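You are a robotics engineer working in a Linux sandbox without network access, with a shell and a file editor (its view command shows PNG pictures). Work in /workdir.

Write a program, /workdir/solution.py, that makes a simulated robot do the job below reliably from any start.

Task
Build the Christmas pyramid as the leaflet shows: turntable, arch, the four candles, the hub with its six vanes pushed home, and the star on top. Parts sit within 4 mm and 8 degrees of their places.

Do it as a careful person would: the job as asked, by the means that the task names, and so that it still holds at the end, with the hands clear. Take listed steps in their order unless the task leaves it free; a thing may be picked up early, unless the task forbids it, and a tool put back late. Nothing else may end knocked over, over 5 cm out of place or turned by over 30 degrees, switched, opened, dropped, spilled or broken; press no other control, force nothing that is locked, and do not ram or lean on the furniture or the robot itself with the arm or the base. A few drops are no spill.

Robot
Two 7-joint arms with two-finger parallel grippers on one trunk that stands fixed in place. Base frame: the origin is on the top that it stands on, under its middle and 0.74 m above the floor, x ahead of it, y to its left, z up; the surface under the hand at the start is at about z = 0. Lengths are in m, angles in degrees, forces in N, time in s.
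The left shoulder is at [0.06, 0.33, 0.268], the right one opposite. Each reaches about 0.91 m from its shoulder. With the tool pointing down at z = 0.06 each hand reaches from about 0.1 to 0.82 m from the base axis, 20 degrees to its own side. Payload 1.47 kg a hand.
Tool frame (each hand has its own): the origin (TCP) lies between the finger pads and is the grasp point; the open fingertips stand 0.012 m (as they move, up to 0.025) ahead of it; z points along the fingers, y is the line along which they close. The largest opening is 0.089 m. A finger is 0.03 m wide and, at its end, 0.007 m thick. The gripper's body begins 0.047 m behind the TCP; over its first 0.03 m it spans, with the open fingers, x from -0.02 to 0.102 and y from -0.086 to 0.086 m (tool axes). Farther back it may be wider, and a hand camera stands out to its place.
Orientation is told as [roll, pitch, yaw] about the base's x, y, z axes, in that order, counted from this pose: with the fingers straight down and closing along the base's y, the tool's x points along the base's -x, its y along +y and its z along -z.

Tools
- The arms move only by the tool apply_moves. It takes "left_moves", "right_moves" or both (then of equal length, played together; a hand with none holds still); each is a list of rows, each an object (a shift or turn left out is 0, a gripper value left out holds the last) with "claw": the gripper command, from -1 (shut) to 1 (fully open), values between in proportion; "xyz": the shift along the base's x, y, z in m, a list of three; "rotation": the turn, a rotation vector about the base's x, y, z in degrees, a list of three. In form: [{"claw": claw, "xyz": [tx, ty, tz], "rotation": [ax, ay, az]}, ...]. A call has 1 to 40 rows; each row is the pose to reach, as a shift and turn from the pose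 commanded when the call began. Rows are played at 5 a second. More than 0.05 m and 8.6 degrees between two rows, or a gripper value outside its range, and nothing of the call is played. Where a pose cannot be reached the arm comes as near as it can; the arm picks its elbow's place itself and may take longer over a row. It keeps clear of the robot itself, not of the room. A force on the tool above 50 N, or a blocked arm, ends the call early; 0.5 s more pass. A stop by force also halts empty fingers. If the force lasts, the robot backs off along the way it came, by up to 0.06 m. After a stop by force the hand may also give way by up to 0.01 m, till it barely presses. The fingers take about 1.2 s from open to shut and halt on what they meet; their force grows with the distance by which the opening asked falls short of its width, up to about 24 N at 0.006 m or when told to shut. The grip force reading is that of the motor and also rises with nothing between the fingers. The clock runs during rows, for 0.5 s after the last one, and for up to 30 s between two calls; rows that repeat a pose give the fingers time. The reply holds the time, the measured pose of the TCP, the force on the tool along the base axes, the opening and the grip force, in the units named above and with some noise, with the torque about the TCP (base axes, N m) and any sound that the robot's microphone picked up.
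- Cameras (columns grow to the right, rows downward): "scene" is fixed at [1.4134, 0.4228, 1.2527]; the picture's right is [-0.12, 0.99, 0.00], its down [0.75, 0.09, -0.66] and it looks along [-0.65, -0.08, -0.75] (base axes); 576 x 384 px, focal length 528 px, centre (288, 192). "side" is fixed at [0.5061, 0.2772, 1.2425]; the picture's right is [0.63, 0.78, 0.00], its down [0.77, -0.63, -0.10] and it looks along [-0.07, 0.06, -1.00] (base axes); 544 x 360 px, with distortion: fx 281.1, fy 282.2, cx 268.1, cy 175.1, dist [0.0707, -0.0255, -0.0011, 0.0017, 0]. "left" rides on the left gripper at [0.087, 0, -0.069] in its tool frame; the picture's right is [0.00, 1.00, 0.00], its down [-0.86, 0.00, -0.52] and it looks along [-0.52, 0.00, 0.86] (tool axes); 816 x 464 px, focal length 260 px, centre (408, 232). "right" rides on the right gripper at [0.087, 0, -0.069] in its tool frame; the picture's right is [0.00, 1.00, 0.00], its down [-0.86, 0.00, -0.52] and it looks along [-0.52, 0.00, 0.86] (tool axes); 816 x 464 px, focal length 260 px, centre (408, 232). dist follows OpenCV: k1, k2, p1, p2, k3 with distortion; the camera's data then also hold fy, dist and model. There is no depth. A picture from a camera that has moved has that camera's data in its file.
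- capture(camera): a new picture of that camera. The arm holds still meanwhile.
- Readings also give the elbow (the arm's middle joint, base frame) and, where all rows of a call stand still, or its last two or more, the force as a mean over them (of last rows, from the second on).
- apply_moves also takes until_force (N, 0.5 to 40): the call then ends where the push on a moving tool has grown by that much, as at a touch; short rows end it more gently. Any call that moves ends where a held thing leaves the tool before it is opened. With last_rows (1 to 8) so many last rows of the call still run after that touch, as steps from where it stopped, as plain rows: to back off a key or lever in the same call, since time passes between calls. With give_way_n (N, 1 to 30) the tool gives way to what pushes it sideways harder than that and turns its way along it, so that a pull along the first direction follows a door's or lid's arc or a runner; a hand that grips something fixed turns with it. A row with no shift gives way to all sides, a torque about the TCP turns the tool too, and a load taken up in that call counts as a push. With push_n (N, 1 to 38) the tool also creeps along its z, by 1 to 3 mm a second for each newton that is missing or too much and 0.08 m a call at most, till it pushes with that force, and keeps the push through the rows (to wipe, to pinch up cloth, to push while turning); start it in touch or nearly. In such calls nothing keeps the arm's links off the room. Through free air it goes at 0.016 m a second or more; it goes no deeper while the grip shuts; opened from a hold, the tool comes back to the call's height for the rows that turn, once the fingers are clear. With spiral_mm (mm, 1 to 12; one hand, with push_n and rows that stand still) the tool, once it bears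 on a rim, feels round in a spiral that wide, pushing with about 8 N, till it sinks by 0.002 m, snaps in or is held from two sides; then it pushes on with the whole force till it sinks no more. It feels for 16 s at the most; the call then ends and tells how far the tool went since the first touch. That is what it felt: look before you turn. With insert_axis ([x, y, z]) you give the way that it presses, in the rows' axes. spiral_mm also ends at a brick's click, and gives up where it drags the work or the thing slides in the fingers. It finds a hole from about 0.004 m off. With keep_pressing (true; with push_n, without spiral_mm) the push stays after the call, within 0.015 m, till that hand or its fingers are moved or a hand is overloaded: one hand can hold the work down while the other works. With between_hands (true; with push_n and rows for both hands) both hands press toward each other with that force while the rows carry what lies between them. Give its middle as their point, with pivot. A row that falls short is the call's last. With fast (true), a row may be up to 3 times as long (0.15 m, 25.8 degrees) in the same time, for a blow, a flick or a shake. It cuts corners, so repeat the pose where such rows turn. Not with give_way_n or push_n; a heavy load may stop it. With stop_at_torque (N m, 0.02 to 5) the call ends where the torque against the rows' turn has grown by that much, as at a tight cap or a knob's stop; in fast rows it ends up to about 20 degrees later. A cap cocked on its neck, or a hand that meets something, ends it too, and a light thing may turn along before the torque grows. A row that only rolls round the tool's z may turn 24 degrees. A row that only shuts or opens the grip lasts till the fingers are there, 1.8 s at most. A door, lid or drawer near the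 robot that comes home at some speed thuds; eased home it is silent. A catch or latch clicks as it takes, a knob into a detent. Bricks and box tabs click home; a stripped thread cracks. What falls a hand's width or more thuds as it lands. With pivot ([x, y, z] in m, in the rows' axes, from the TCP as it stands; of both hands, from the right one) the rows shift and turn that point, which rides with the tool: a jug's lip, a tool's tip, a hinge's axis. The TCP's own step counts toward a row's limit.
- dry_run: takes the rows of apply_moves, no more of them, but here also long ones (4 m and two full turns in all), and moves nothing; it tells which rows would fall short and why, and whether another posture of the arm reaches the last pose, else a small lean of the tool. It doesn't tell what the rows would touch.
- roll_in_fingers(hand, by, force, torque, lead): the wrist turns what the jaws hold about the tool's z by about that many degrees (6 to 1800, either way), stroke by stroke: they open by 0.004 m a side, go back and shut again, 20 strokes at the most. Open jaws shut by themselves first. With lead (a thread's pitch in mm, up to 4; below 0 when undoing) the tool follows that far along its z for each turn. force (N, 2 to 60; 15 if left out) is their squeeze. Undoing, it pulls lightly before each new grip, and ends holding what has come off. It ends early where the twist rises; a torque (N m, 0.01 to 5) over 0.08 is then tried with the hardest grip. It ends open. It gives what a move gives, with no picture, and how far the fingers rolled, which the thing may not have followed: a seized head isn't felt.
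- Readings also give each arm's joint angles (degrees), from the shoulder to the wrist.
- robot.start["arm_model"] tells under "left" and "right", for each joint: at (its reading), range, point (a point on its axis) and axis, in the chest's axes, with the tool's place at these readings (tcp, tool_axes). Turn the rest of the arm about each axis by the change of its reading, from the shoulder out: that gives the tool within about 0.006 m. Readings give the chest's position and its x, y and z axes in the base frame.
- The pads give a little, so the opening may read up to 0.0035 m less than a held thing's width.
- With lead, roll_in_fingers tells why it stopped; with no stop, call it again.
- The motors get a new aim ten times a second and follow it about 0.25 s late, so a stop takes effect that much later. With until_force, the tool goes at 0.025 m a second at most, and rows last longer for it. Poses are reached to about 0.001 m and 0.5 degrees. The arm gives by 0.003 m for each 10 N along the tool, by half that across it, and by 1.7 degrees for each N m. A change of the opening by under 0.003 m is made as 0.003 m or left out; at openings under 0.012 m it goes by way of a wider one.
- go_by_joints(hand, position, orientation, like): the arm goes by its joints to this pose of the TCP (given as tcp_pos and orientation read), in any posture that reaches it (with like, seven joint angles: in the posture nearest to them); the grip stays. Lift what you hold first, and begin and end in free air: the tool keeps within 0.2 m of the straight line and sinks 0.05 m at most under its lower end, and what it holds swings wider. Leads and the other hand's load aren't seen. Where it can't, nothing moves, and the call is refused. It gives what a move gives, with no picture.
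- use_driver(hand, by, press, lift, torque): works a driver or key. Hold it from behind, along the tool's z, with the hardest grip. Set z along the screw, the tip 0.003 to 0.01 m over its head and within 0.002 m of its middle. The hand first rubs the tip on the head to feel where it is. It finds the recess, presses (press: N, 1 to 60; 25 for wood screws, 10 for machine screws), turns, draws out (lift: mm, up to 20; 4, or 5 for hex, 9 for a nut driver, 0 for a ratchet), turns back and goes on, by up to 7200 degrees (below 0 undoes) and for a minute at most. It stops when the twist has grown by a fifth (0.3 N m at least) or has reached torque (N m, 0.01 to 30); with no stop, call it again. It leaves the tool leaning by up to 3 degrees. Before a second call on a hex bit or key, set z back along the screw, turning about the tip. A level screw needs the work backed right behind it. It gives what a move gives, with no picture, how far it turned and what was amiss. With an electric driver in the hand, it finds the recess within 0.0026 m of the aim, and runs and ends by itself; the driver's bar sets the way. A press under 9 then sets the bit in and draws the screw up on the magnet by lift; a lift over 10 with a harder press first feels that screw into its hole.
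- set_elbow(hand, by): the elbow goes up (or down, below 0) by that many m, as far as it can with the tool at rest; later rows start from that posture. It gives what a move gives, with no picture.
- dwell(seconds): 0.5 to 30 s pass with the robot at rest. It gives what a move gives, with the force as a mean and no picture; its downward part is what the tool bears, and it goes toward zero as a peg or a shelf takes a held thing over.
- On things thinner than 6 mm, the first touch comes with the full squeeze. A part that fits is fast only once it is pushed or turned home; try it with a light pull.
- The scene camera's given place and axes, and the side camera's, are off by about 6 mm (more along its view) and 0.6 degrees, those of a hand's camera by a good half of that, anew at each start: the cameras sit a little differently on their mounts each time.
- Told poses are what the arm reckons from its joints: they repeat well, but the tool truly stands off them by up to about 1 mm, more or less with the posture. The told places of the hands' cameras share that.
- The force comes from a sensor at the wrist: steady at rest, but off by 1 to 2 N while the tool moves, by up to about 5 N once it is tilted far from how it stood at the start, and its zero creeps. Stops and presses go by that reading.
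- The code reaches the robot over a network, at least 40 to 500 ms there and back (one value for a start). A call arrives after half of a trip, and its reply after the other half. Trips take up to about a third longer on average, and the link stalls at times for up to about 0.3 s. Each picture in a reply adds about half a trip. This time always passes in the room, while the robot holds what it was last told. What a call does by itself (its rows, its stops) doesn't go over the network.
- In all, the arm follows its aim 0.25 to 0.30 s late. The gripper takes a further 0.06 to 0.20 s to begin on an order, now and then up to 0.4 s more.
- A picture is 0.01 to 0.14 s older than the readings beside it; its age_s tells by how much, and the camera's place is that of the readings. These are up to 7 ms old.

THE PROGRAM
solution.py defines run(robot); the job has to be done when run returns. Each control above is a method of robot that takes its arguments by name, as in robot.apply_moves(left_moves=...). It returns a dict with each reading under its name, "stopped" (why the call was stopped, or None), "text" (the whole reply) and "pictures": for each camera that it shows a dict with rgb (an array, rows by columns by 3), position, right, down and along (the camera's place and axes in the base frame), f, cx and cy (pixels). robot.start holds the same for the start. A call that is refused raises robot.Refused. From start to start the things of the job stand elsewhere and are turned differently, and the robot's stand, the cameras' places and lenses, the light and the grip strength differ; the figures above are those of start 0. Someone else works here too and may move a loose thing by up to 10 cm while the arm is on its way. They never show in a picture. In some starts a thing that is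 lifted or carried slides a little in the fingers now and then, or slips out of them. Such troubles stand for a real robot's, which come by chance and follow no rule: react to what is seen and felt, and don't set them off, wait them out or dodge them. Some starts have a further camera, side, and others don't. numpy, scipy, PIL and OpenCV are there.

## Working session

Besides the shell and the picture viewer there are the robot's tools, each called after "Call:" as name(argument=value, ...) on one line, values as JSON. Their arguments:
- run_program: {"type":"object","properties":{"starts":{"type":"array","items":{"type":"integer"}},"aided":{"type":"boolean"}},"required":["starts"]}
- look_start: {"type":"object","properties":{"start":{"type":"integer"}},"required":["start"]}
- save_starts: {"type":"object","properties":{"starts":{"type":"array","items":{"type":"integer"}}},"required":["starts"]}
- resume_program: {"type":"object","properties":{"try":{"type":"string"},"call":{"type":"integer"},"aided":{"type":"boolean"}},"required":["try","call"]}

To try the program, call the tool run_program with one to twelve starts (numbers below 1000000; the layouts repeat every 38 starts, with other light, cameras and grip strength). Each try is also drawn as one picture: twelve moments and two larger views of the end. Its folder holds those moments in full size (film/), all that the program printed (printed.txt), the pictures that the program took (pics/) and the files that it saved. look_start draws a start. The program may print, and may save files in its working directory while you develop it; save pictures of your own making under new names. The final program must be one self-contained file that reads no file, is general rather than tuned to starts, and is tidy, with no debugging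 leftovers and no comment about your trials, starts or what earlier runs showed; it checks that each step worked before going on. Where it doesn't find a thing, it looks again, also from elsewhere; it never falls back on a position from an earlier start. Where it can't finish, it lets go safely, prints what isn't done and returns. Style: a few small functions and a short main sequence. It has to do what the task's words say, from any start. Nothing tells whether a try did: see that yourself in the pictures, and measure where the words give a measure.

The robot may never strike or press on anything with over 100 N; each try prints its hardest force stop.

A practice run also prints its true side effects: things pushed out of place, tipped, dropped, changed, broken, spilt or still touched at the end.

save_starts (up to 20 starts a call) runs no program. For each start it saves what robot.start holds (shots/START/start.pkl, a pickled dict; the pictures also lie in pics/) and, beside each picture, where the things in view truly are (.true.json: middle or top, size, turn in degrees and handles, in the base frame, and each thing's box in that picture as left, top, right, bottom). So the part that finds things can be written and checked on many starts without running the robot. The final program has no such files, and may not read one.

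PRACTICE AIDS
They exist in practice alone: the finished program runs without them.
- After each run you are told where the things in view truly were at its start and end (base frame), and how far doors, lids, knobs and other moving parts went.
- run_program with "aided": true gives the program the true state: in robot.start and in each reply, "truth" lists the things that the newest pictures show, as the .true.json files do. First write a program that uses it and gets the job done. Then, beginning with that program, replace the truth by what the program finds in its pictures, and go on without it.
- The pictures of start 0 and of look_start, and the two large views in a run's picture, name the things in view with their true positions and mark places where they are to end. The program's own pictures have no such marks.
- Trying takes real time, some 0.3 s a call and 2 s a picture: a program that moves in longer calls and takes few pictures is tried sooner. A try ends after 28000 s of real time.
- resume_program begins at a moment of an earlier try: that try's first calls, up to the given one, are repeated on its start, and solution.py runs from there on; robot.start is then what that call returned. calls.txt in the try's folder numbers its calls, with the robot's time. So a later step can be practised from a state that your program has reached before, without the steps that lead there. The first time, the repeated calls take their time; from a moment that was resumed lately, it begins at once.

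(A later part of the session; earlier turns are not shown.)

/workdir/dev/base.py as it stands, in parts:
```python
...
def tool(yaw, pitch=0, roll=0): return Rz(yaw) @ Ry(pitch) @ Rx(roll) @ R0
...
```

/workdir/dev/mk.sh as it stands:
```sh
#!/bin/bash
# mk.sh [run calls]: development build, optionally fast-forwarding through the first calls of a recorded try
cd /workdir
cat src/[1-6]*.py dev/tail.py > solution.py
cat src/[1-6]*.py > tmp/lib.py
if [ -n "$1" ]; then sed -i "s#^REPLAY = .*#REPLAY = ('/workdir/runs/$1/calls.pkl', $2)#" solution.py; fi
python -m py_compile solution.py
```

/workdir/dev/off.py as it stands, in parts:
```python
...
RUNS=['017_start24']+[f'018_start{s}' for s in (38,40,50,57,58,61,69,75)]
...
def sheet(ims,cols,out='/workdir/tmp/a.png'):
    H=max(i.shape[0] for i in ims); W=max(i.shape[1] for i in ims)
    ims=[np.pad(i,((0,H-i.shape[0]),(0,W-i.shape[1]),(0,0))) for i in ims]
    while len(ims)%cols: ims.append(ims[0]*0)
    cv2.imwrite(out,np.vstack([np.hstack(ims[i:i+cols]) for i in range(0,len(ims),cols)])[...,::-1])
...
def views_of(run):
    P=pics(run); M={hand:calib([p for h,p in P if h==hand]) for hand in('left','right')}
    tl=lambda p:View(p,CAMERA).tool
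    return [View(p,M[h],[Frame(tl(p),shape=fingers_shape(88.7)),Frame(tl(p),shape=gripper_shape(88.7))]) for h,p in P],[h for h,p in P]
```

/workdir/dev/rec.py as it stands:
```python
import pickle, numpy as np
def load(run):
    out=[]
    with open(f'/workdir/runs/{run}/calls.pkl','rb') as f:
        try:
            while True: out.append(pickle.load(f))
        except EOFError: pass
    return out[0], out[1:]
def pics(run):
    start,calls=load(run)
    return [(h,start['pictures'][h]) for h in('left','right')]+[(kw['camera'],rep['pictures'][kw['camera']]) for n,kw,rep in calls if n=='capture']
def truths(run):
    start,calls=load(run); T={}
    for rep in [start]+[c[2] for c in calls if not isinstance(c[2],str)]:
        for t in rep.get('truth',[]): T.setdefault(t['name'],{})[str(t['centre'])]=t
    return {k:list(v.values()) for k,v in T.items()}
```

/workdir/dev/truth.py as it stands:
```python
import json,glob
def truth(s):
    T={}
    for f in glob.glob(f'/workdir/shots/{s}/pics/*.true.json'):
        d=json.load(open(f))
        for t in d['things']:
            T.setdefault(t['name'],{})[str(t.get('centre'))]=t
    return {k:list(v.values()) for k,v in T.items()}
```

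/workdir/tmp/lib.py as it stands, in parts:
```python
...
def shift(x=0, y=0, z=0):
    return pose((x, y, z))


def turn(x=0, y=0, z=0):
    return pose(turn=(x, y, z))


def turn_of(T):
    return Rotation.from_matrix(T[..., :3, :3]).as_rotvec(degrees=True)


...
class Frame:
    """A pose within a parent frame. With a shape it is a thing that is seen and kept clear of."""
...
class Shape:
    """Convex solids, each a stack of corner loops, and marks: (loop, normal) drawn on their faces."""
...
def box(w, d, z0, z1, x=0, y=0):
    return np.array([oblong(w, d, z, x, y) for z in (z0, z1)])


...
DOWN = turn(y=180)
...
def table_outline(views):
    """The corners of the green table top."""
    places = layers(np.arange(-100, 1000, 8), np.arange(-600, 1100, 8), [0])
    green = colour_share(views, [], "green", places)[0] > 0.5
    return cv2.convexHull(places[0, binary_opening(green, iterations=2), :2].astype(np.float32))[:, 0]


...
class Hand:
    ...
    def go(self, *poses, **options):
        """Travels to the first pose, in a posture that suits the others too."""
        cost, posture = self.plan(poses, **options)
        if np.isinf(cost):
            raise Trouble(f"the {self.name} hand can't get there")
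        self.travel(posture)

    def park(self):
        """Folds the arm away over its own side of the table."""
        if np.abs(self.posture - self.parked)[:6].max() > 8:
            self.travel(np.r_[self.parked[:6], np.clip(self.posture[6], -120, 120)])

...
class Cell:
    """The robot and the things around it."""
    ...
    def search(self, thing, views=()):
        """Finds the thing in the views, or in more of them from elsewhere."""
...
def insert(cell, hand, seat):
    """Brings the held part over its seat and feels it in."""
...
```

View /workdir/start0/pics/000_scene.png

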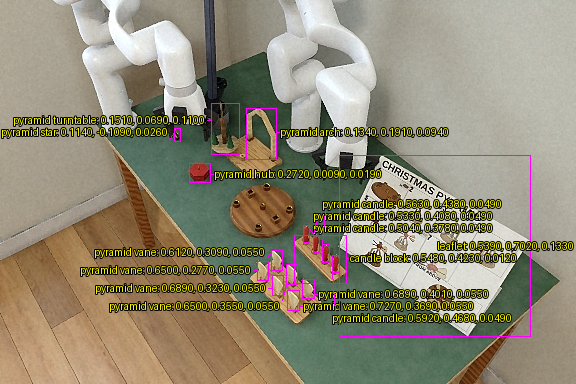

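```bash
cd /workdir; sed -e 's/hardest press[^|]*//' runs/019_start38/log.txt | cut -c1-230 | head -120; ls runs/019_start38 | head -20; cat runs/019_start38/printed.txt | tail -5
```

```text
   [1 2s/2.0] capture left
   [2 4s/2.1] go_by_j right t=2.0 [ 369.7 -385.2  390.6] [0.2, 0.2, -69.9] F [-0.4, -0.3, 0.2] w 88.8 [  -8  -30   -2  118   -1   92 -119] 
   [3 6s/1.4] go_by_j left t=3.3 [449.8 400.1 319.6] [-0.1, 0.2, -9.9] F [0.1, 0.1, -0.2] w 88.8 [-38 -18  24 118   7  78 153] 
   [4 7s/1.4] capture left
   [5 10s/2.7] go_by_j left t=5.9 [480.4 339.5 320.5] [0.0, 0.2, -100.1] F [0.1, 0.0, 0.0] w 88.8 [ -2 -12   1 114   0  77  78] 
   [6 12s/2.0] capture left
   [7 14s/1.9] go_by_j left t=8.1 [329.5 249.6 320. ] [-0.2, 0.1, -170.1] F [-0.1, 0.1, 0.1] w 88.8 [ 17 -39   0 136   0  84  27] 
   [8 16s/1.6] capture left
   [9 19s/3.3] go_by_j left t=11.3 [470.  330.1 320.2] [0.2, 0.0, 99.9] F [0.0, 0.1, 0.1] w 88.8 [  1 -13  -1 116   0  78 -80] 
   [10 21s/2.3] capture left
   [11 23s/1.8] capture right
   [12 25s/2.1] go_by_j left t=13.8 [317.4 510.9 390.6] [-0.1, 0.2, 134.9] F [-0.1, 0.0, -0.1] w 88.8 [-33 -30  -1 118   0  92 -80] 
   [13 30s/4.7] go_by_j right t=19.6 [399.5  40.  319.5] [-0.1, 0.1, 100.1] F [-0.2, -0.1, 0.1] w 88.8 [ 39   4   9  97  -1  79 128] 
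   [14 32s/1.7] capture right
   [15 34s/2.0] go_by_j right t=21.6 [299.5 -80.7 319.7] [-0.1, 0.0, 140.1] F [-0.1, -0.4, 0.1] w 88.8 [ 44 -26   2 127   1  79  85] 
   [16 35s/1.4] capture right
   [17 37s/2.1] go_by_j right t=23.8 [320.2 -29.8 320.3] [0.2, -0.3, -159.8] F [-0.3, 0.2, 0.1] w 88.8 [ 49 -16   0 118   0  78  29] 
   [18 39s/1.5] capture right
find base [399.4  236.89  -1.23] 45.0 0.73
find leaflet [539.97 701.06   0.71] 55.1 0.76
find vane rack [668.61 339.17  -0.84] 49.9 0.57
find candle block [548.08 423.08  -0.9 ] 45.4 0.73
find parts board [167.43 160.68  -0.8 ] 47.7 0.66
find turntable [150.48  68.91  11.59] 80.3 0.63
find hub [271.65   9.    -1.15] 10.0 0.77
find star [ 113.67 -110.18   -0.07] 44.0 0.52
===== turntable
choose turntable right 16 pitch 0 48
   [19 79s/15.4] apply_m right t=41.2 [320.1 -29.9 320.3] [0.2, -0.2, -159.9] F [-0.1, 0.3, 0.0] w 44.9  
   [20 81s/2.3] go_by_j right t=42.7 [149.1  68.7 264.3] [0.3, 0.2, -129.7] F [-0.3, 0.1, -0.1] w 44.9 [ 74 -13   3 125   0  68  27] 
   [21 83s/1.6] capture right
   see turntable 0.70 [150.8  69.2  11.8] y80.5 t0.1 e[-0.4  0.2 -0.2]
   [22 84s/1.5] apply_m right t=44.3 [151.1  70.2 230. ] [0.0, -0.2, -129.7] F [-0.1, 0.4, 0.1] w 44.9  
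   [23 86s/1.4] capture right
   see turntable 0.70 [151.1  69.4  11.6] y80.5 t0.2 e[-0.1  0.5 -0.4]
   [24 89s/3.4] apply_m right t=47.7 [151.3  69.5 204.3] [0.0, -0.2, -129.7] F [0.0, 0.4, 0.1] w 44.9  
   [25 92s/2.7] apply_m right t=49.5 [151.3  69.3 204.4] [-0.3, 0.1, -129.3] F [0.1, 0.2, 0.0] w 6.0  
   [26 96s/4.4] apply_m right t=52.2 [151.   69.  244.6] [-0.3, 0.1, -129.3] F [0.1, 0.2, -0.8] w 6.0  
   [27 101s/4.3] go_by_j right t=54.7 [399.1 237.2 254.5] [0.2, -0.1, -105.1] F [-0.1, 0.3, -0.9] w 6.0 [ 59  43   1  51  -1  86 -15] 
   [28 103s/1.9] capture right
   see base 0.84 [399.7 237.5   0.2] y45.0 t0.1 e[-0.4  0.5  0.7] | turntable 0.69 [399.7 236.4  61.7] y104.6 t0.2 e[ 0.4  0.3 -0.3]
   off [-1.02  0.22 39.53] [-0.11  0.05 -0.41] slip [-0.67  0.03 10.02] [-0.04  0.16  0.22]
   [29 105s/2.2] apply_m right t=56.7 [399.5 237.9 236.2] [0.2, 0.0, -104.7] F [0.1, 0.1, -0.7] w 6.0  
   [30 107s/1.6] capture right
   see base 0.82 [399.6 237.3  -0.1] y45.0 t0.1 e[-0.4  0.3  0.4] | turntable 0.69 [400.1 237.2  43.1] y105.1 t0.2 e[-0.1  0.  -0.9]
   off [-0.26 -0.5  21.17] [-0.06  0.04  0.1 ] slip [-0.78  0.09  9.92] [0.01 0.19 0.21]
   [31 109s/1.8] apply_m right t=58.3 [399.5 237.9 236.1] [0.2, 0.0, -104.7] F [0.0, 0.1, -0.6] w 6.0  
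   [32 118s/9.5] apply_m right t=63.8 [399.9 238.2 214.6] [-0.2, -0.2, -104.7] F [0.1, 0.2, 1.2] w 6.0  
   height -0.24386061050935126
   [33 121s/2.6] apply_m right t=65.7 [399.4 237.8 213.1] [-0.2, -0.2, -104.7] F [-0.1, 0.0, -0.6] w 44.9  
   [34 123s/2.3] apply_m right t=67.8 [399.6 237.7 258.5] [-0.2, -0.2, -104.7] F [-0.2, 0.0, 0.2] w 44.9  
   [35 125s/1.5] capture right
   see turntable 0.74 [399.3 237.4  21.6] y105.1 t0.2 e[ 0.4  0.1 -0.4] | base 0.83 [399.6 237.1  -0.2] y45.0 t0.1 e[-0.4  0.1  0.3]
   seated [ 0.37  0.18 -0.27] [ 0.11 -0.09  0.1 ]
===== arch
choose arch right 60 pitch 0 8
   [36 126s/1.2] apply_m right t=69.2 [399.6 237.7 258.3] [-0.2, -0.2, -104.7] F [-0.2, 0.4, -0.1] w 44.9  
   [37 129s/2.6] go_by_j right t=71.3 [214.1 112.8 361.2] [0.5, 0.0, -118.4] F [0.0, 0.5, -0.5] w 44.9 [66 -2  5 97  0 85  9] 
   REFUSED go_by_joints it found no way there; nothing moved
   [38 131s/1.5] go_by_j right t=72.8 [188.3  39.8 385.4] [0.7, 0.0, -118.8] F [-0.2, 0.4, -0.7] w 44.9 [ 65 -16   5 107   1  88   9] 
   REFUSED go_by_joints it found no way there; nothing moved
   [39 132s/1.4] go_by_j right t=74.1 [153.4  50.4 363.8] [0.5, 0.1, -125.6] F [-0.1, 0.1, -0.4] w 44.9 [ 72 -16   4 111   1  85  21] 
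   REFUSED go_by_joints it found no way there; nothing moved
   [40 135s/2.0] go_by_j right t=75.5 [153.2  51.5 433.9] [0.4, 0.1, -125.6] F [0.0, 0.2, -0.5] w 44.9 [ 71 -13   5  97   1  96  21] 
   REFUSED go_by_joints it found no way there; nothing moved
   [41 137s/1.4] go_by_j right t=77.0 [145.9  12.5 415.1] [0.4, 0.1, -125.6] F [0.2, 0.0, -0.3] w 44.9 [ 70 -22   4 107   1  94  20] 
   REFUSED go_by_joints it found no way there; nothing moved
   [42 138s/1.2] go_by_j right t=78.4 [143.3 -27.1 390.4] [0.0, -0.2, -125.5] F [0.0, 0.2, 0.0] w 44.9 [ 72 -30   2 118   1  92  19] 
   REFUSED go_by_joints it found no way there; nothing moved
   [43 140s/1.4] go_by_j right t=79.8 [143.4 -27.2 460.1] [0.1, -0.2, -125.5] F [0.2, 0.3, -0.8] w 44.9 [ 71 -25   2 102   1 103  19] 
   REFUSED go_by_joints it found no way there; nothing moved
   [44 142s/1.5] go_by_j right t=81.2 [143.4 -27.2 530.3] [0.1, -0.2, -125.5] F [0.5, 0.2, -0.5] w 44.9 [ 70 -18   3  83   1 115  19] 
   REFUSED go_by_joints it found no way there; nothing moved
   REFUSED go_by_joints it found no way there; nothing moved
   [45 145s/1.7] go_by_j right t=83.1 [143.8 -26.8 600.5] [0.1, -0.3, -125.5] F [0.3, 0.1, -0.6] w 44.9 [ 69  -4   5  53   0 131  20] 
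   REFUSED go_by_joints it found no way there; nothing moved
   REFUSED go_by_joints it found no way there; nothing moved
   REFUSED go_by_joints it found no way there; nothing moved
   [46 148s/2.0] go_by_j right t=85.7 [120.   94.2 333.8] [0.2, -0.2, -132.5] F [0.2, 0.2, -0.4] w 44.9 [ 76 -10   5 110   1  80  34] 
   REFUSED go_by_joints it found no way there; nothing moved
   REFUSED go_by_joints it found no way there; nothing moved
   [47 150s/1.4] go_by_j right t=87.2 [119.9  95.3 403.7] [0.1, -0.1, -132.5] F [0.2, 0.1, -0.2] w 44.9 [76 -8  6 96  1 91 34] 
   REFUSED go_by_joints it found no way there; nothing moved
   REFUSED go_by_joints it found no way there; nothing moved
   [48 152s/1.3] go_by_j right t=88.8 [113.7  37.4 402.4] [0.4, 0.3, -132.5] F [0.0, -0.1, -0.3] w 44.9 [ 78 -19   3 107   0  92  33] 
   REFUSED go_by_joints it found no way there; nothing moved
   [49 154s/1.5] go_by_j right t=90.1 [107.9 -19.3 390.9] [0.1, -0.1, -132.5] F [-0.1, 0.1, 0.0] w 44.9 [ 77 -30   3 118   1  92  32] 
   REFUSED go_by_joints it found no way there; nothing moved
   [50 156s/1.3] go_by_j right t=91.5 [107.6 -18.4 460.9] [0.1, -0.2, -132.5] F [0.2, -0.4, -0.2] w 44.9 [ 76 -25   3 102   2 103  32] 
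   REFUSED go_by_joints it found no way there; nothing moved
   REFUSED go_by_joints it found no way there; nothing moved
   [51 158s/1.2] go_by_j right t=93.2 [107.7 -18.1 531.6] [0.1, -0.2, -132.5] F [0.2, -0.2, -0.2] w 44.9 [ 75 -17   4  82   1 115  32] 
   REFUSED go_by_joints it found no way there; nothing moved
   REFUSED go_by_joints it found no way there; nothing moved
   REFUSED go_by_joints it found no way there; nothing moved
   [52 160s/1.4] go_by_j right t=95.2 [108.2 -18.8 602.1] [0.1, -0.1, -132.5] F [0.1, -0.4, -0.6] w 44.9 [ 74  -3   6  52   0 132  33] 
   REFUSED go_by_joints it found no way there; nothing moved
   REFUSED go_by_joints it found no way there; nothing moved
   REFUSED go_by_joints it found no way there; nothing moved
   [53 164s/2.5] go_by_j right t=98.0 [111.9 -20.4 390.9] [0.1, 0.0, -133.0] F [0.0, 0.6, -0.4] w 44.9 [ 77 -30   2 118   1  92  32] 
   REFUSED go_by_joints it found no way there; nothing moved
   REFUSED go_by_joints it found no way there; nothing moved
   [54 166s/1.2] go_by_j right t=99.5 [119.6  38.1 366.8] [0.2, 0.0, -132.5] F [-0.2, 0.0, -0.2] w 44.9 [ 76 -20   4 114   1  86  32] 
   REFUSED go_by_joints it found no way there; nothing moved
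   [55 168s/1.4] go_by_j right t=100.8 [119.4  38.2 436.7] [0.0, 0.2, -132.5] F [-0.2, 0.2, -0.2] w 44.9 [ 75 -17   5 100   1  97  32] 
   REFUSED go_by_joints it found no way there; nothing moved
   REFUSED go_by_joints it found no way there; nothing moved
   REFUSED go_by_joints it found no way there; nothing moved
   [56 170s/0.9] go_by_j right t=102.5 [118.3   8.7 415.7] [0.1, 0.1, -132.5] F [0.0, 0.3, -0.7] w 44.9 [ 80 -23   0 109   0  94  33] 
   REFUSED go_by_joints it found no way there; nothing moved
   [57 171s/1.1] go_by_j right t=103.9 [118.1   8.5 485.5] [0.0, 0.2, -132.5] F [0.2, 0.1, -0.3] w 44.9 [ 78 -18   1  92   0 106  32] 
   REFUSED go_by_joints it found no way there; nothing moved
   REFUSED go_by_joints it found no way there; nothing moved
   [58 174s/1.5] go_by_j right t=105.6 [118.6   8.5 555.7] [0.0, 0.2, -132.5] F [-0.1, 0.2, -0.1] w 44.9 [ 77  -9   2  69   0 120  32] 
   REFUSED go_by_joints it found no way there; nothing moved
   REFUSED go_by_joints it found no way there; nothing moved
   REFUSED go_by_joints it found no way there; nothing moved
   [59 176s/1.6] go_by_j right t=107.6 [118.9   2.6 483.5] [0.1, 0.1, -132.5] F [0.1, 0.2, -0.3] w 44.9 [ 76 -19   3  93   1 106  32] 
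   REFUSED go_by_joints it found no way there; nothing moved
   [60 178s/1.2] go_by_j right t=109.0 [122.9  47.6 390. ] [0.2, 0.0, -132.5] F [-0.2, 0.3, -0.4] w 44.9 [ 75 -17   4 108   1  89  32] 
calls.pkl
calls.txt
film
film.png
fit_021.jpg
fit_023.jpg
fit_028.jpg
fit_030.jpg
fit_035.jpg
log.txt
pics
printed.txt
solution.py
    for posture in self.route(goal, barred):
                   ~~~~~~~~~~^^^^^^^^^^^^^^
  File "solution.py", line 629, in route
    raise Trouble(f"the {self.name} arm finds no way")
<run_path>.Trouble: the right arm finds no way
```

```bash
cd /workdir; dev/mk.sh; cat tmp/lib.py - > solution.py <<'EOF'

np.set_printoptions(precision=1, suppress=True, linewidth=200)
def run(robot):
    cell = Cell(robot)
    cell.things.append(Frame(shape=Shape([box(2000, 2000, 0, 270, 500)])))
    for h in cell.hands: h.park()
    def dry(hand, poses):
        T = hand.tool.pose
        rows = [{"xyz": list((P - T)[:3, 3] / 1000), "rotation": list(turn_of(P @ inv(T)))} for P in poses]
        try: return robot.dry_run(**{hand.name + "_moves": rows})["text"]
        except robot.Refused as e: return 'REFUSED ' + str(e)
    R = cell.right
    R.go(shift(300, 0, 400) @ turn(z=-140) @ DOWN)
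    for z in (100, 240, 330):
        print(z, dry(R, [shift(300, 0, z) @ turn(z=-140) @ DOWN] + [shift(60 + r * .5, 330 - r * .866, z) @ turn(z=-140) @ DOWN for r in range(300, 100, -10)]))
EOF
```

```text
(no output)
```

Call:
run_program(starts=[38], aided=true)

```text
start 38: the program ran to its end; ended at 8 s after 6 calls; force stops 0; side effects: none; picture: runs/020_start38/film.png
truly, at the start (base frame, m): pyramid turntable middle [0.151, 0.069, 0.11], turned -40.0 degrees; pyramid arch middle [0.134, 0.191, 0.094], turned 48.0 degrees; pyramid hub middle [0.272, 0.009, 0.019], turned 10.0 degrees; pyramid star middle [0.114, -0.109, 0.026], turned 44.0 degrees; pyramid vane middle [0.65, 0.277, 0.055], turned -40.0 degrees; pyramid vane middle [0.689, 0.322, 0.055], turned -40.0 degrees; pyramid vane middle [0.727, 0.368, 0.055], turned -40.0 degrees; pyramid vane middle [0.612, 0.309, 0.055], turned -40.0 degrees; pyramid vane middle [0.651, 0.355, 0.055], turned -40.0 degrees; pyramid vane middle [0.689, 0.401, 0.055], turned -40.0 degrees; pyramid candle middle [0.504, 0.378, 0.049], turned 45.0 degrees; pyramid candle middle [0.533, 0.408, 0.049], turned 45.0 degrees; pyramid candle middle [0.563, 0.438, 0.049], turned 45.0 degrees; pyramid candle middle [0.592, 0.468, 0.049], turned 45.0 degrees; pyramid base middle [0.4, 0.237, 0.019], turned 45.0 degrees; candle block middle [0.548, 0.423, 0.012], turned 45.0 degrees
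truly, at the end (base frame, m): pyramid turntable middle [0.151, 0.069, 0.11], turned -40.0 degrees; pyramid arch middle [0.134, 0.191, 0.094], turned 48.0 degrees; pyramid hub middle [0.272, 0.009, 0.019], turned 10.0 degrees; pyramid star middle [0.114, -0.109, 0.026], turned 44.0 degrees; pyramid vane middle [0.65, 0.277, 0.055], turned -40.0 degrees; pyramid vane middle [0.689, 0.322, 0.055], turned -40.0 degrees; pyramid vane middle [0.727, 0.368, 0.055], turned -40.0 degrees; pyramid vane middle [0.612, 0.309, 0.055], turned -40.0 degrees; pyramid vane middle [0.651, 0.355, 0.055], turned -40.0 degrees; pyramid vane middle [0.689, 0.401, 0.055], turned -40.0 degrees; pyramid candle middle [0.504, 0.378, 0.049], turned 45.0 degrees; pyramid candle middle [0.533, 0.408, 0.049], turned 45.0 degrees; pyramid candle middle [0.563, 0.438, 0.049], turned 45.0 degrees; pyramid candle middle [0.592, 0.468, 0.049], turned 45.0 degrees; leaflet middle [0.539, 0.701, 0.133], turned 55.0 degrees; parts board middle [0.168, 0.161, 0.015], turned 48.0 degrees
100 right hand would fall short: row 14, 15, 16, 17, 18, 19, 20, 21 (row 14: the arm would meet the other arm; short by 0.012 m and 0.0 degrees; no clear posture reaches the last pose from here)
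240 right hand would fall short: row 10, 11, 12, 13, 14, 15, 16, 17, 18, 19, 20, 21 (row 10: the arm would meet the other arm; short by 0.01 m and 0.0 degrees; no clear posture reaches the last pose from here)
330 right hand would fall short: row 13, 14, 15, 16, 17, 18, 19, 20, 21 (row 13: the arm would meet the other arm; short by 0.013 m and 0.0 degrees; no clear posture reaches the last pose from here)
```

```bash
cd /workdir; cat tmp/lib.py - > solution.py <<'EOF'

import re
np.set_printoptions(precision=1, suppress=True, linewidth=200)
def run(robot):
    cell = Cell(robot)
    cell.things.append(Frame(shape=Shape([box(2000, 2000, 0, 270, 500)])))
    for h in cell.hands: h.park()
    out = open('probe.txt', 'w')
    def dry(hand, poses):
        T = hand.tool.pose
        rows = [{"xyz": list((P - T)[:3, 3] / 1000), "rotation": list(turn_of(P @ inv(T)))} for P in poses]
        try: return robot.dry_run(**{hand.name + "_moves": rows})["text"]
        except robot.Refused as e: return 'REFUSED ' + str(e)
    def radial(hand, centre, heading, yaws, zs, r0=320):
        d = np.array([np.cos(np.radians(heading)), np.sin(np.radians(heading))])
        for yaw in yaws:
            hand.go(shift(*(centre + r0 * d), 400) @ turn(z=yaw) @ DOWN)
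            res = []
            for z in zs:
                rs = list(range(r0, 40, -10))
                t = dry(hand, [shift(*(centre + r * d), z) @ turn(z=yaw) @ DOWN for r in rs])
                m = re.search(r'\(row (\d+): (.*?); short by ([\d.]+) m', t)
                res.append(f"z{z}: r={rs[int(m[1]) - 1] + 1000 * float(m[3]):.0f} {m[2][-16:]}" if m else t[:50])
            print(hand.name, centre, 'heading', heading, 'cam', (yaw + 180 - heading - 180 + 180) % 360 - 180, res, file=out, flush=True)
    Z = (40, 100, 160, 220, 280, 340, 400)
    radial(cell.right, np.array([60, 330]), -55, (-145, -55, 125), Z)
    radial(cell.right, np.array([0, 0]), -20, (-110, -20, 160), Z)
    radial(cell.right, np.array([60, -330]), 70, (-20, 70, -110), Z)
    cell.right.park()
    radial(cell.left, np.array([60, 330]), -55, (-145, -55, 125), Z)
    radial(cell.left, np.array([60, 330]), 0, (-90, 0, 180), Z)
EOF
```

```text
(no output)
```

Call:
run_program(starts=[38], aided=true)

```text
start 38: the program ran to its end; ended at 71 s after 123 calls; force stops 0; side effects: none; picture: runs/021_start38/film.png
truly, at the start (base frame, m): pyramid turntable middle [0.151, 0.069, 0.11], turned -40.0 degrees; pyramid arch middle [0.134, 0.191, 0.094], turned 48.0 degrees; pyramid hub middle [0.272, 0.009, 0.019], turned 10.0 degrees; pyramid star middle [0.114, -0.109, 0.026], turned 44.0 degrees; pyramid vane middle [0.65, 0.277, 0.055], turned -40.0 degrees; pyramid vane middle [0.689, 0.322, 0.055], turned -40.0 degrees; pyramid vane middle [0.727, 0.368, 0.055], turned -40.0 degrees; pyramid vane middle [0.612, 0.309, 0.055], turned -40.0 degrees; pyramid vane middle [0.651, 0.355, 0.055], turned -40.0 degrees; pyramid vane middle [0.689, 0.401,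 0.055], turned -40.0 degrees; pyramid candle middle [0.504, 0.378, 0.049], turned 45.0 degrees; pyramid candle middle [0.533, 0.408, 0.049], turned 45.0 degrees; pyramid candle middle [0.563, 0.438, 0.049], turned 45.0 degrees; pyramid candle middle [0.592, 0.468, 0.049], turned 45.0 degrees; pyramid base middle [0.4, 0.237, 0.019], turned 45.0 degrees; candle block middle [0.548, 0.423, 0.012], turned 45.0 degrees
truly, at the end (base frame, m): pyramid turntable middle [0.151, 0.069, 0.11], turned -40.0 degrees; pyramid arch middle [0.134, 0.191, 0.094], turned 48.0 degrees; pyramid hub middle [0.272, 0.009, 0.019], turned 10.0 degrees; pyramid star middle [0.114, -0.109, 0.026], turned 44.0 degrees; pyramid vane middle [0.65, 0.277, 0.055], turned -40.0 degrees; pyramid vane middle [0.689, 0.322, 0.055], turned -40.0 degrees; pyramid vane middle [0.727, 0.368, 0.055], turned -40.0 degrees; pyramid vane middle [0.612, 0.309, 0.055], turned -40.0 degrees; pyramid vane middle [0.651, 0.355, 0.055], turned -40.0 degrees; pyramid vane middle [0.689, 0.401, 0.055], turned -40.0 degrees; pyramid candle middle [0.504, 0.378, 0.049], turned 45.0 degrees; pyramid candle middle [0.533, 0.408, 0.049], turned 45.0 degrees; pyramid candle middle [0.563, 0.438, 0.049], turned 45.0 degrees; pyramid candle middle [0.592, 0.468, 0.049], turned 45.0 degrees; pyramid base middle [0.4, 0.237, 0.019], turned 45.0 degrees; candle block middle [0.548, 0.423, 0.012], turned 45.0 degrees
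```

```bash
cd /workdir; cat runs/021_start38/probe.txt | sed "s/'//g"
```

```text
right [ 60 330] heading -55 cam -90 [z40: r=177 et the other arm, z100: r=191 et the other arm, z160: r=214 et the other arm, z220: r=227 et the other arm, z280: r=215 et the other arm, z340: r=192 et the other arm, z400: r=166 et the other arm]
right [ 60 330] heading -55 cam 0 [z40: r=177 et the other arm, z100: r=177 et the other arm, z160: r=245 et the other arm, z220: r=250 et the other arm, z280: r=227 et the other arm, z340: r=194 et the other arm, z400: r=136 et the other arm]
right [ 60 330] heading -55 cam -180 [z40: r=177 et the other arm, z100: r=177 et the other arm, z160: r=195 et the other arm, z220: r=197 et the other arm, z280: r=177 et the other arm, z340: r=151 et the other arm, z400: r=136 et the other arm]
right [0 0] heading -20 cam -90 ["z40: r=112 the robots body", "z100: r=90 the robots body", "z160: r=75 the robots body", "z220: r=57 the robots body", every row is in reach, every row is in reach, every row is in reach]
right [0 0] heading -20 cam 0 ["z40: r=121 the robots body", "z100: r=107 the robots body", "z160: r=92 the robots body", "z220: r=76 the robots body", "z280: r=60 the robots body", every row is in reach, every row is in reach]
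right [0 0] heading -20 cam -180 ["z40: r=70 the robots body", "z100: r=55 the robots body", every row is in reach, every row is in reach, every row is in reach, every row is in reach, every row is in reach]
right [  60 -330] heading 70 cam -90 [z40: r=172 at the shoulder), "z100: r=150 the robots body", "z160: r=148 the robots body", "z220: r=154 the robots body", "z280: r=129 the robots body", every row is in reach, every row is in reach]
right [  60 -330] heading 70 cam 0 [z40: r=172 at the shoulder), "z100: r=178 the robots body", "z160: r=183 the robots body", "z220: r=174 the robots body", "z280: r=74 the robots body", every row is in reach, every row is in reach]
right [  60 -330] heading 70 cam -180 [z40: r=172 at the shoulder), z100: r=140 at the shoulder), "z160: r=126 the robots body", "z220: r=115 the robots body", "z280: r=83 the robots body", every row is in reach, every row is in reach]
left [ 60 330] heading -55 cam -90 ["z40: r=179 the robots body", "z100: r=152 the robots body", "z160: r=147 the robots body", "z220: r=154 the robots body", "z280: r=129 the robots body", every row is in reach, every row is in reach]
left [ 60 330] heading -55 cam 0 ["z40: r=209 the robots body", "z100: r=179 the robots body", "z160: r=180 the robots body", "z220: r=170 the robots body", "z280: r=90 the robots body", every row is in reach, every row is in reach]
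left [ 60 330] heading -55 cam -180 ["z40: r=180 the robots body", z100: r=141 at the shoulder), "z160: r=128 the robots body", "z220: r=116 the robots body", "z280: r=80 the robots body", every row is in reach, every row is in reach]
left [ 60 330] heading 0 cam -90 ["z40: r=180 the robots body", "z100: r=160 the robots body", "z160: r=148 the robots body", "z220: r=154 the robots body", "z280: r=129 the robots body", every row is in reach, every row is in reach]
left [ 60 330] heading 0 cam 0 ["z40: r=208 the robots body", "z100: r=190 the robots body", "z160: r=180 the robots body", "z220: r=170 the robots body", "z280: r=90 the robots body", every row is in reach, every row is in reach]
left [ 60 330] heading 0 cam -180 ["z40: r=180 the robots body", z100: r=140 at the shoulder), "z160: r=128 the robots body", "z220: r=116 the robots body", "z280: r=80 the robots body", every row is in reach, every row is in reach]
```

```bash
cd /workdir; cat > tmp/w.py <<'EOF'
import sys; sys.path.insert(0,'/workdir/dev')
from off import *
from truth import truth
n=np.array([-1,1])/2**.5; m=np.array([-1,-1])/2**.5
for r in RUNS:
    V,_=views_of(r); T=table_outline(V); print(r,(T@n).min().round(),(T@n).max().round(),(T@m).min().round(),(T@m).max().round())
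s=pickle.load(open('/workdir/shots/0/start.pkl','rb')); p=s['pictures']['scene']
for px in((0,262),(60,235),(112,212)):
    d=np.array(p['along'])+np.array(p['right'])*(px[0]-p['cx'])/p['f']+np.array(p['down'])*(px[1]-p['cy'])/p['f']
    P=np.array(p['position']); X=(P+d*(-.74-P[2])/d[2])*1000; print(X,X[:2]@m)
for k in range(38):
    T=truth(k); o=[]
    for nm in('turntable','arch','hub','star','base'):
        t=T.get('pyramid '+nm)
        if t:
            c=np.array(t[0]['centre'][:2])*1000; o.append(f"{nm[:4]} {c[0]:.0f},{c[1]:.0f}"+(f" (L{norm(c-(60,330)):.0f})" if norm(c-(60,330))<210 else '')+(f" (R{norm(c-(60,-330)):.0f})" if norm(c-(60,-330))<210 else ''))
    print(k,' '.join(o))
EOF
OMP_NUM_THREADS=1 python tmp/w.py
```

```text
017_start24 -342.0 393.0 -1146.0 240.0
018_start38 -342.0 399.0 -1146.0 240.0
018_start40 -348.0 399.0 -1140.0 240.0
018_start50 -342.0 393.0 -1146.0 240.0
018_start57 -342.0 393.0 -1146.0 246.0
018_start58 -342.0 393.0 -1140.0 240.0
018_start61 -342.0 263.0 -1089.0 291.0
018_start69 -348.0 387.0 -1146.0 240.0
018_start75 -342.0 387.0 -1146.0 240.0
[  254.02 -1023.29  -740.  ] 543.9601758196324
[  77.04 -816.18 -740.  ] 522.6499973424205
[ -86.34 -621.29 -740.  ] 500.37681820443055
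0 turn 151,69 arch 134,191 (L157) hub 272,9 star 114,-109
1 turn 188,-7 arch 131,113 hub 371,-20 star 282,-102
2 turn 554,129 arch 141,98 hub 412,26 star 236,-185 base 400,237
3 turn 196,110 arch 130,174 (L171) hub 262,19 star 346,-2
4 turn 175,-18 arch 155,82 hub 423,50 star 250,-145
5 turn 216,-133 arch 82,164 (L167) hub 381,-14 star 285,33 base 400,237
6 turn 197,-17 arch 134,94 hub 382,27 star 490,62 base 400,237
7 turn 149,-25 arch 104,104 hub 324,-9 star 447,16 base 400,237
8 turn 169,-54 arch 164,148 (L210) hub 324,6 star 392,64
9 turn 221,110 arch 121,90 hub 323,-25 star 429,65 base 400,237
10 turn 153,219 (L145) arch 183,118 hub 322,-14 star 254,-111 base 400,237
11 turn 524,122 arch 107,109 hub 299,24 star 270,-110
12 turn 251,68 arch 153,86 hub 464,53 star 126,158 (L184)
13 turn 233,-139 arch 160,91 hub 381,-22 star 502,130 base 400,237
14 turn 96,178 (L156) arch 152,122 hub 327,-6 star 606,180
15 turn 101,138 (L196) arch 174,103 hub 348,-50 star 263,-115
16 turn 140,-16 arch 120,128 hub 292,4 star 486,63
17 turn 206,-132 arch 153,147 (L205) hub 377,47 star 499,135 base 400,237
18 turn 156,214 (L151) arch 171,69 hub 429,14 star 344,-50 base 400,237
19 turn 202,104 arch 152,166 (L188) hub 383,-2 star 290,-114
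20 turn 129,181 (L164) arch 204,89 hub 394,4 star 106,-72 base 400,237
21 turn 221,109 arch 155,175 (L182) hub 332,0 star 238,-73
22 turn 105,160 (L176) arch 156,63 hub 416,14 star 274,-169
23 turn 123,189 (L154) arch 141,71 hub 392,-16 star 290,5
24 turn 116,175 (L165) arch 235,109 hub 363,-49 star 57,70 base 400,237
25 turn 195,44 arch 130,91 hub 303,-35 star 281,-120
26 turn 130,184 (L162) arch 176,78 hub 363,11 star 306,-89
27 turn 178,-74 arch 139,91 hub 376,-10 star 286,-107
28 turn 289,-118 arch 133,198 (L151) hub 259,81 star 509,137 base 400,237
29 turn 191,102 arch 103,152 (L183) hub 372,18 star 548,192 base 400,237
30 turn 268,103 arch 152,125 hub 372,49 star 284,-58 base 400,237
31 turn 207,-7 arch 188,104 hub 437,13 star 189,322 (L129)
32 turn 155,223 (L143) arch 152,77 hub 321,-33 star 267,-83
33 turn 99,-70 arch 146,109 hub 448,70 star 357,-45
34 turn 124,188 (L156) arch 151,67 hub 387,-33 star 596,151 base 400,237
35 turn 151,31 arch 136,188 (L161) hub 307,111 star 313,-41 base 400,237
36 turn 226,75 arch 175,158 (L207) hub 304,-24 star 184,-107
37 turn 139,111 arch 91,191 (L142) hub 371,-1 star 441,57 base 400,237
```

```bash
cd /workdir; cat > tmp/w.py <<'EOF'
import sys; sys.path.insert(0,'/workdir/dev')
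from off import *
ims=[]
for k in (23,2):
    s=pickle.load(open(f'/workdir/shots/{k}/start.pkl','rb')); p=s['pictures']['scene']; im=np.array(p['rgb']).copy()
    V,_=views_of('018_start61' if k==23 else '018_start40'); T=table_outline(V); print(T.astype(int).tolist())
    P=np.c_[T,np.zeros(len(T))]/1000-p['position']; q=np.c_[P@p['right'],P@p['down']]/(P@p['along'])[:,None]*p['f']+(p['cx'],p['cy'])
    cv2.polylines(im,[q.astype(np.int32)],True,(255,0,255),1); ims.append(im)
sheet(ims,2)
EOF
OMP_NUM_THREADS=1 python tmp/w.py
```

```text
[[996, 536], [908, 632], [660, 880], [644, 888], [-84, 288], [-100, 272], [-100, -312], [-76, -336], [140, -344], [996, 512]]
[[996, 616], [780, 832], [396, 896], [308, 872], [260, 824], [-68, 488], [-100, 448], [-100, -240], [-28, -312], [140, -344], [300, -192], [500, 8], [964, 480], [996, 520]]
```

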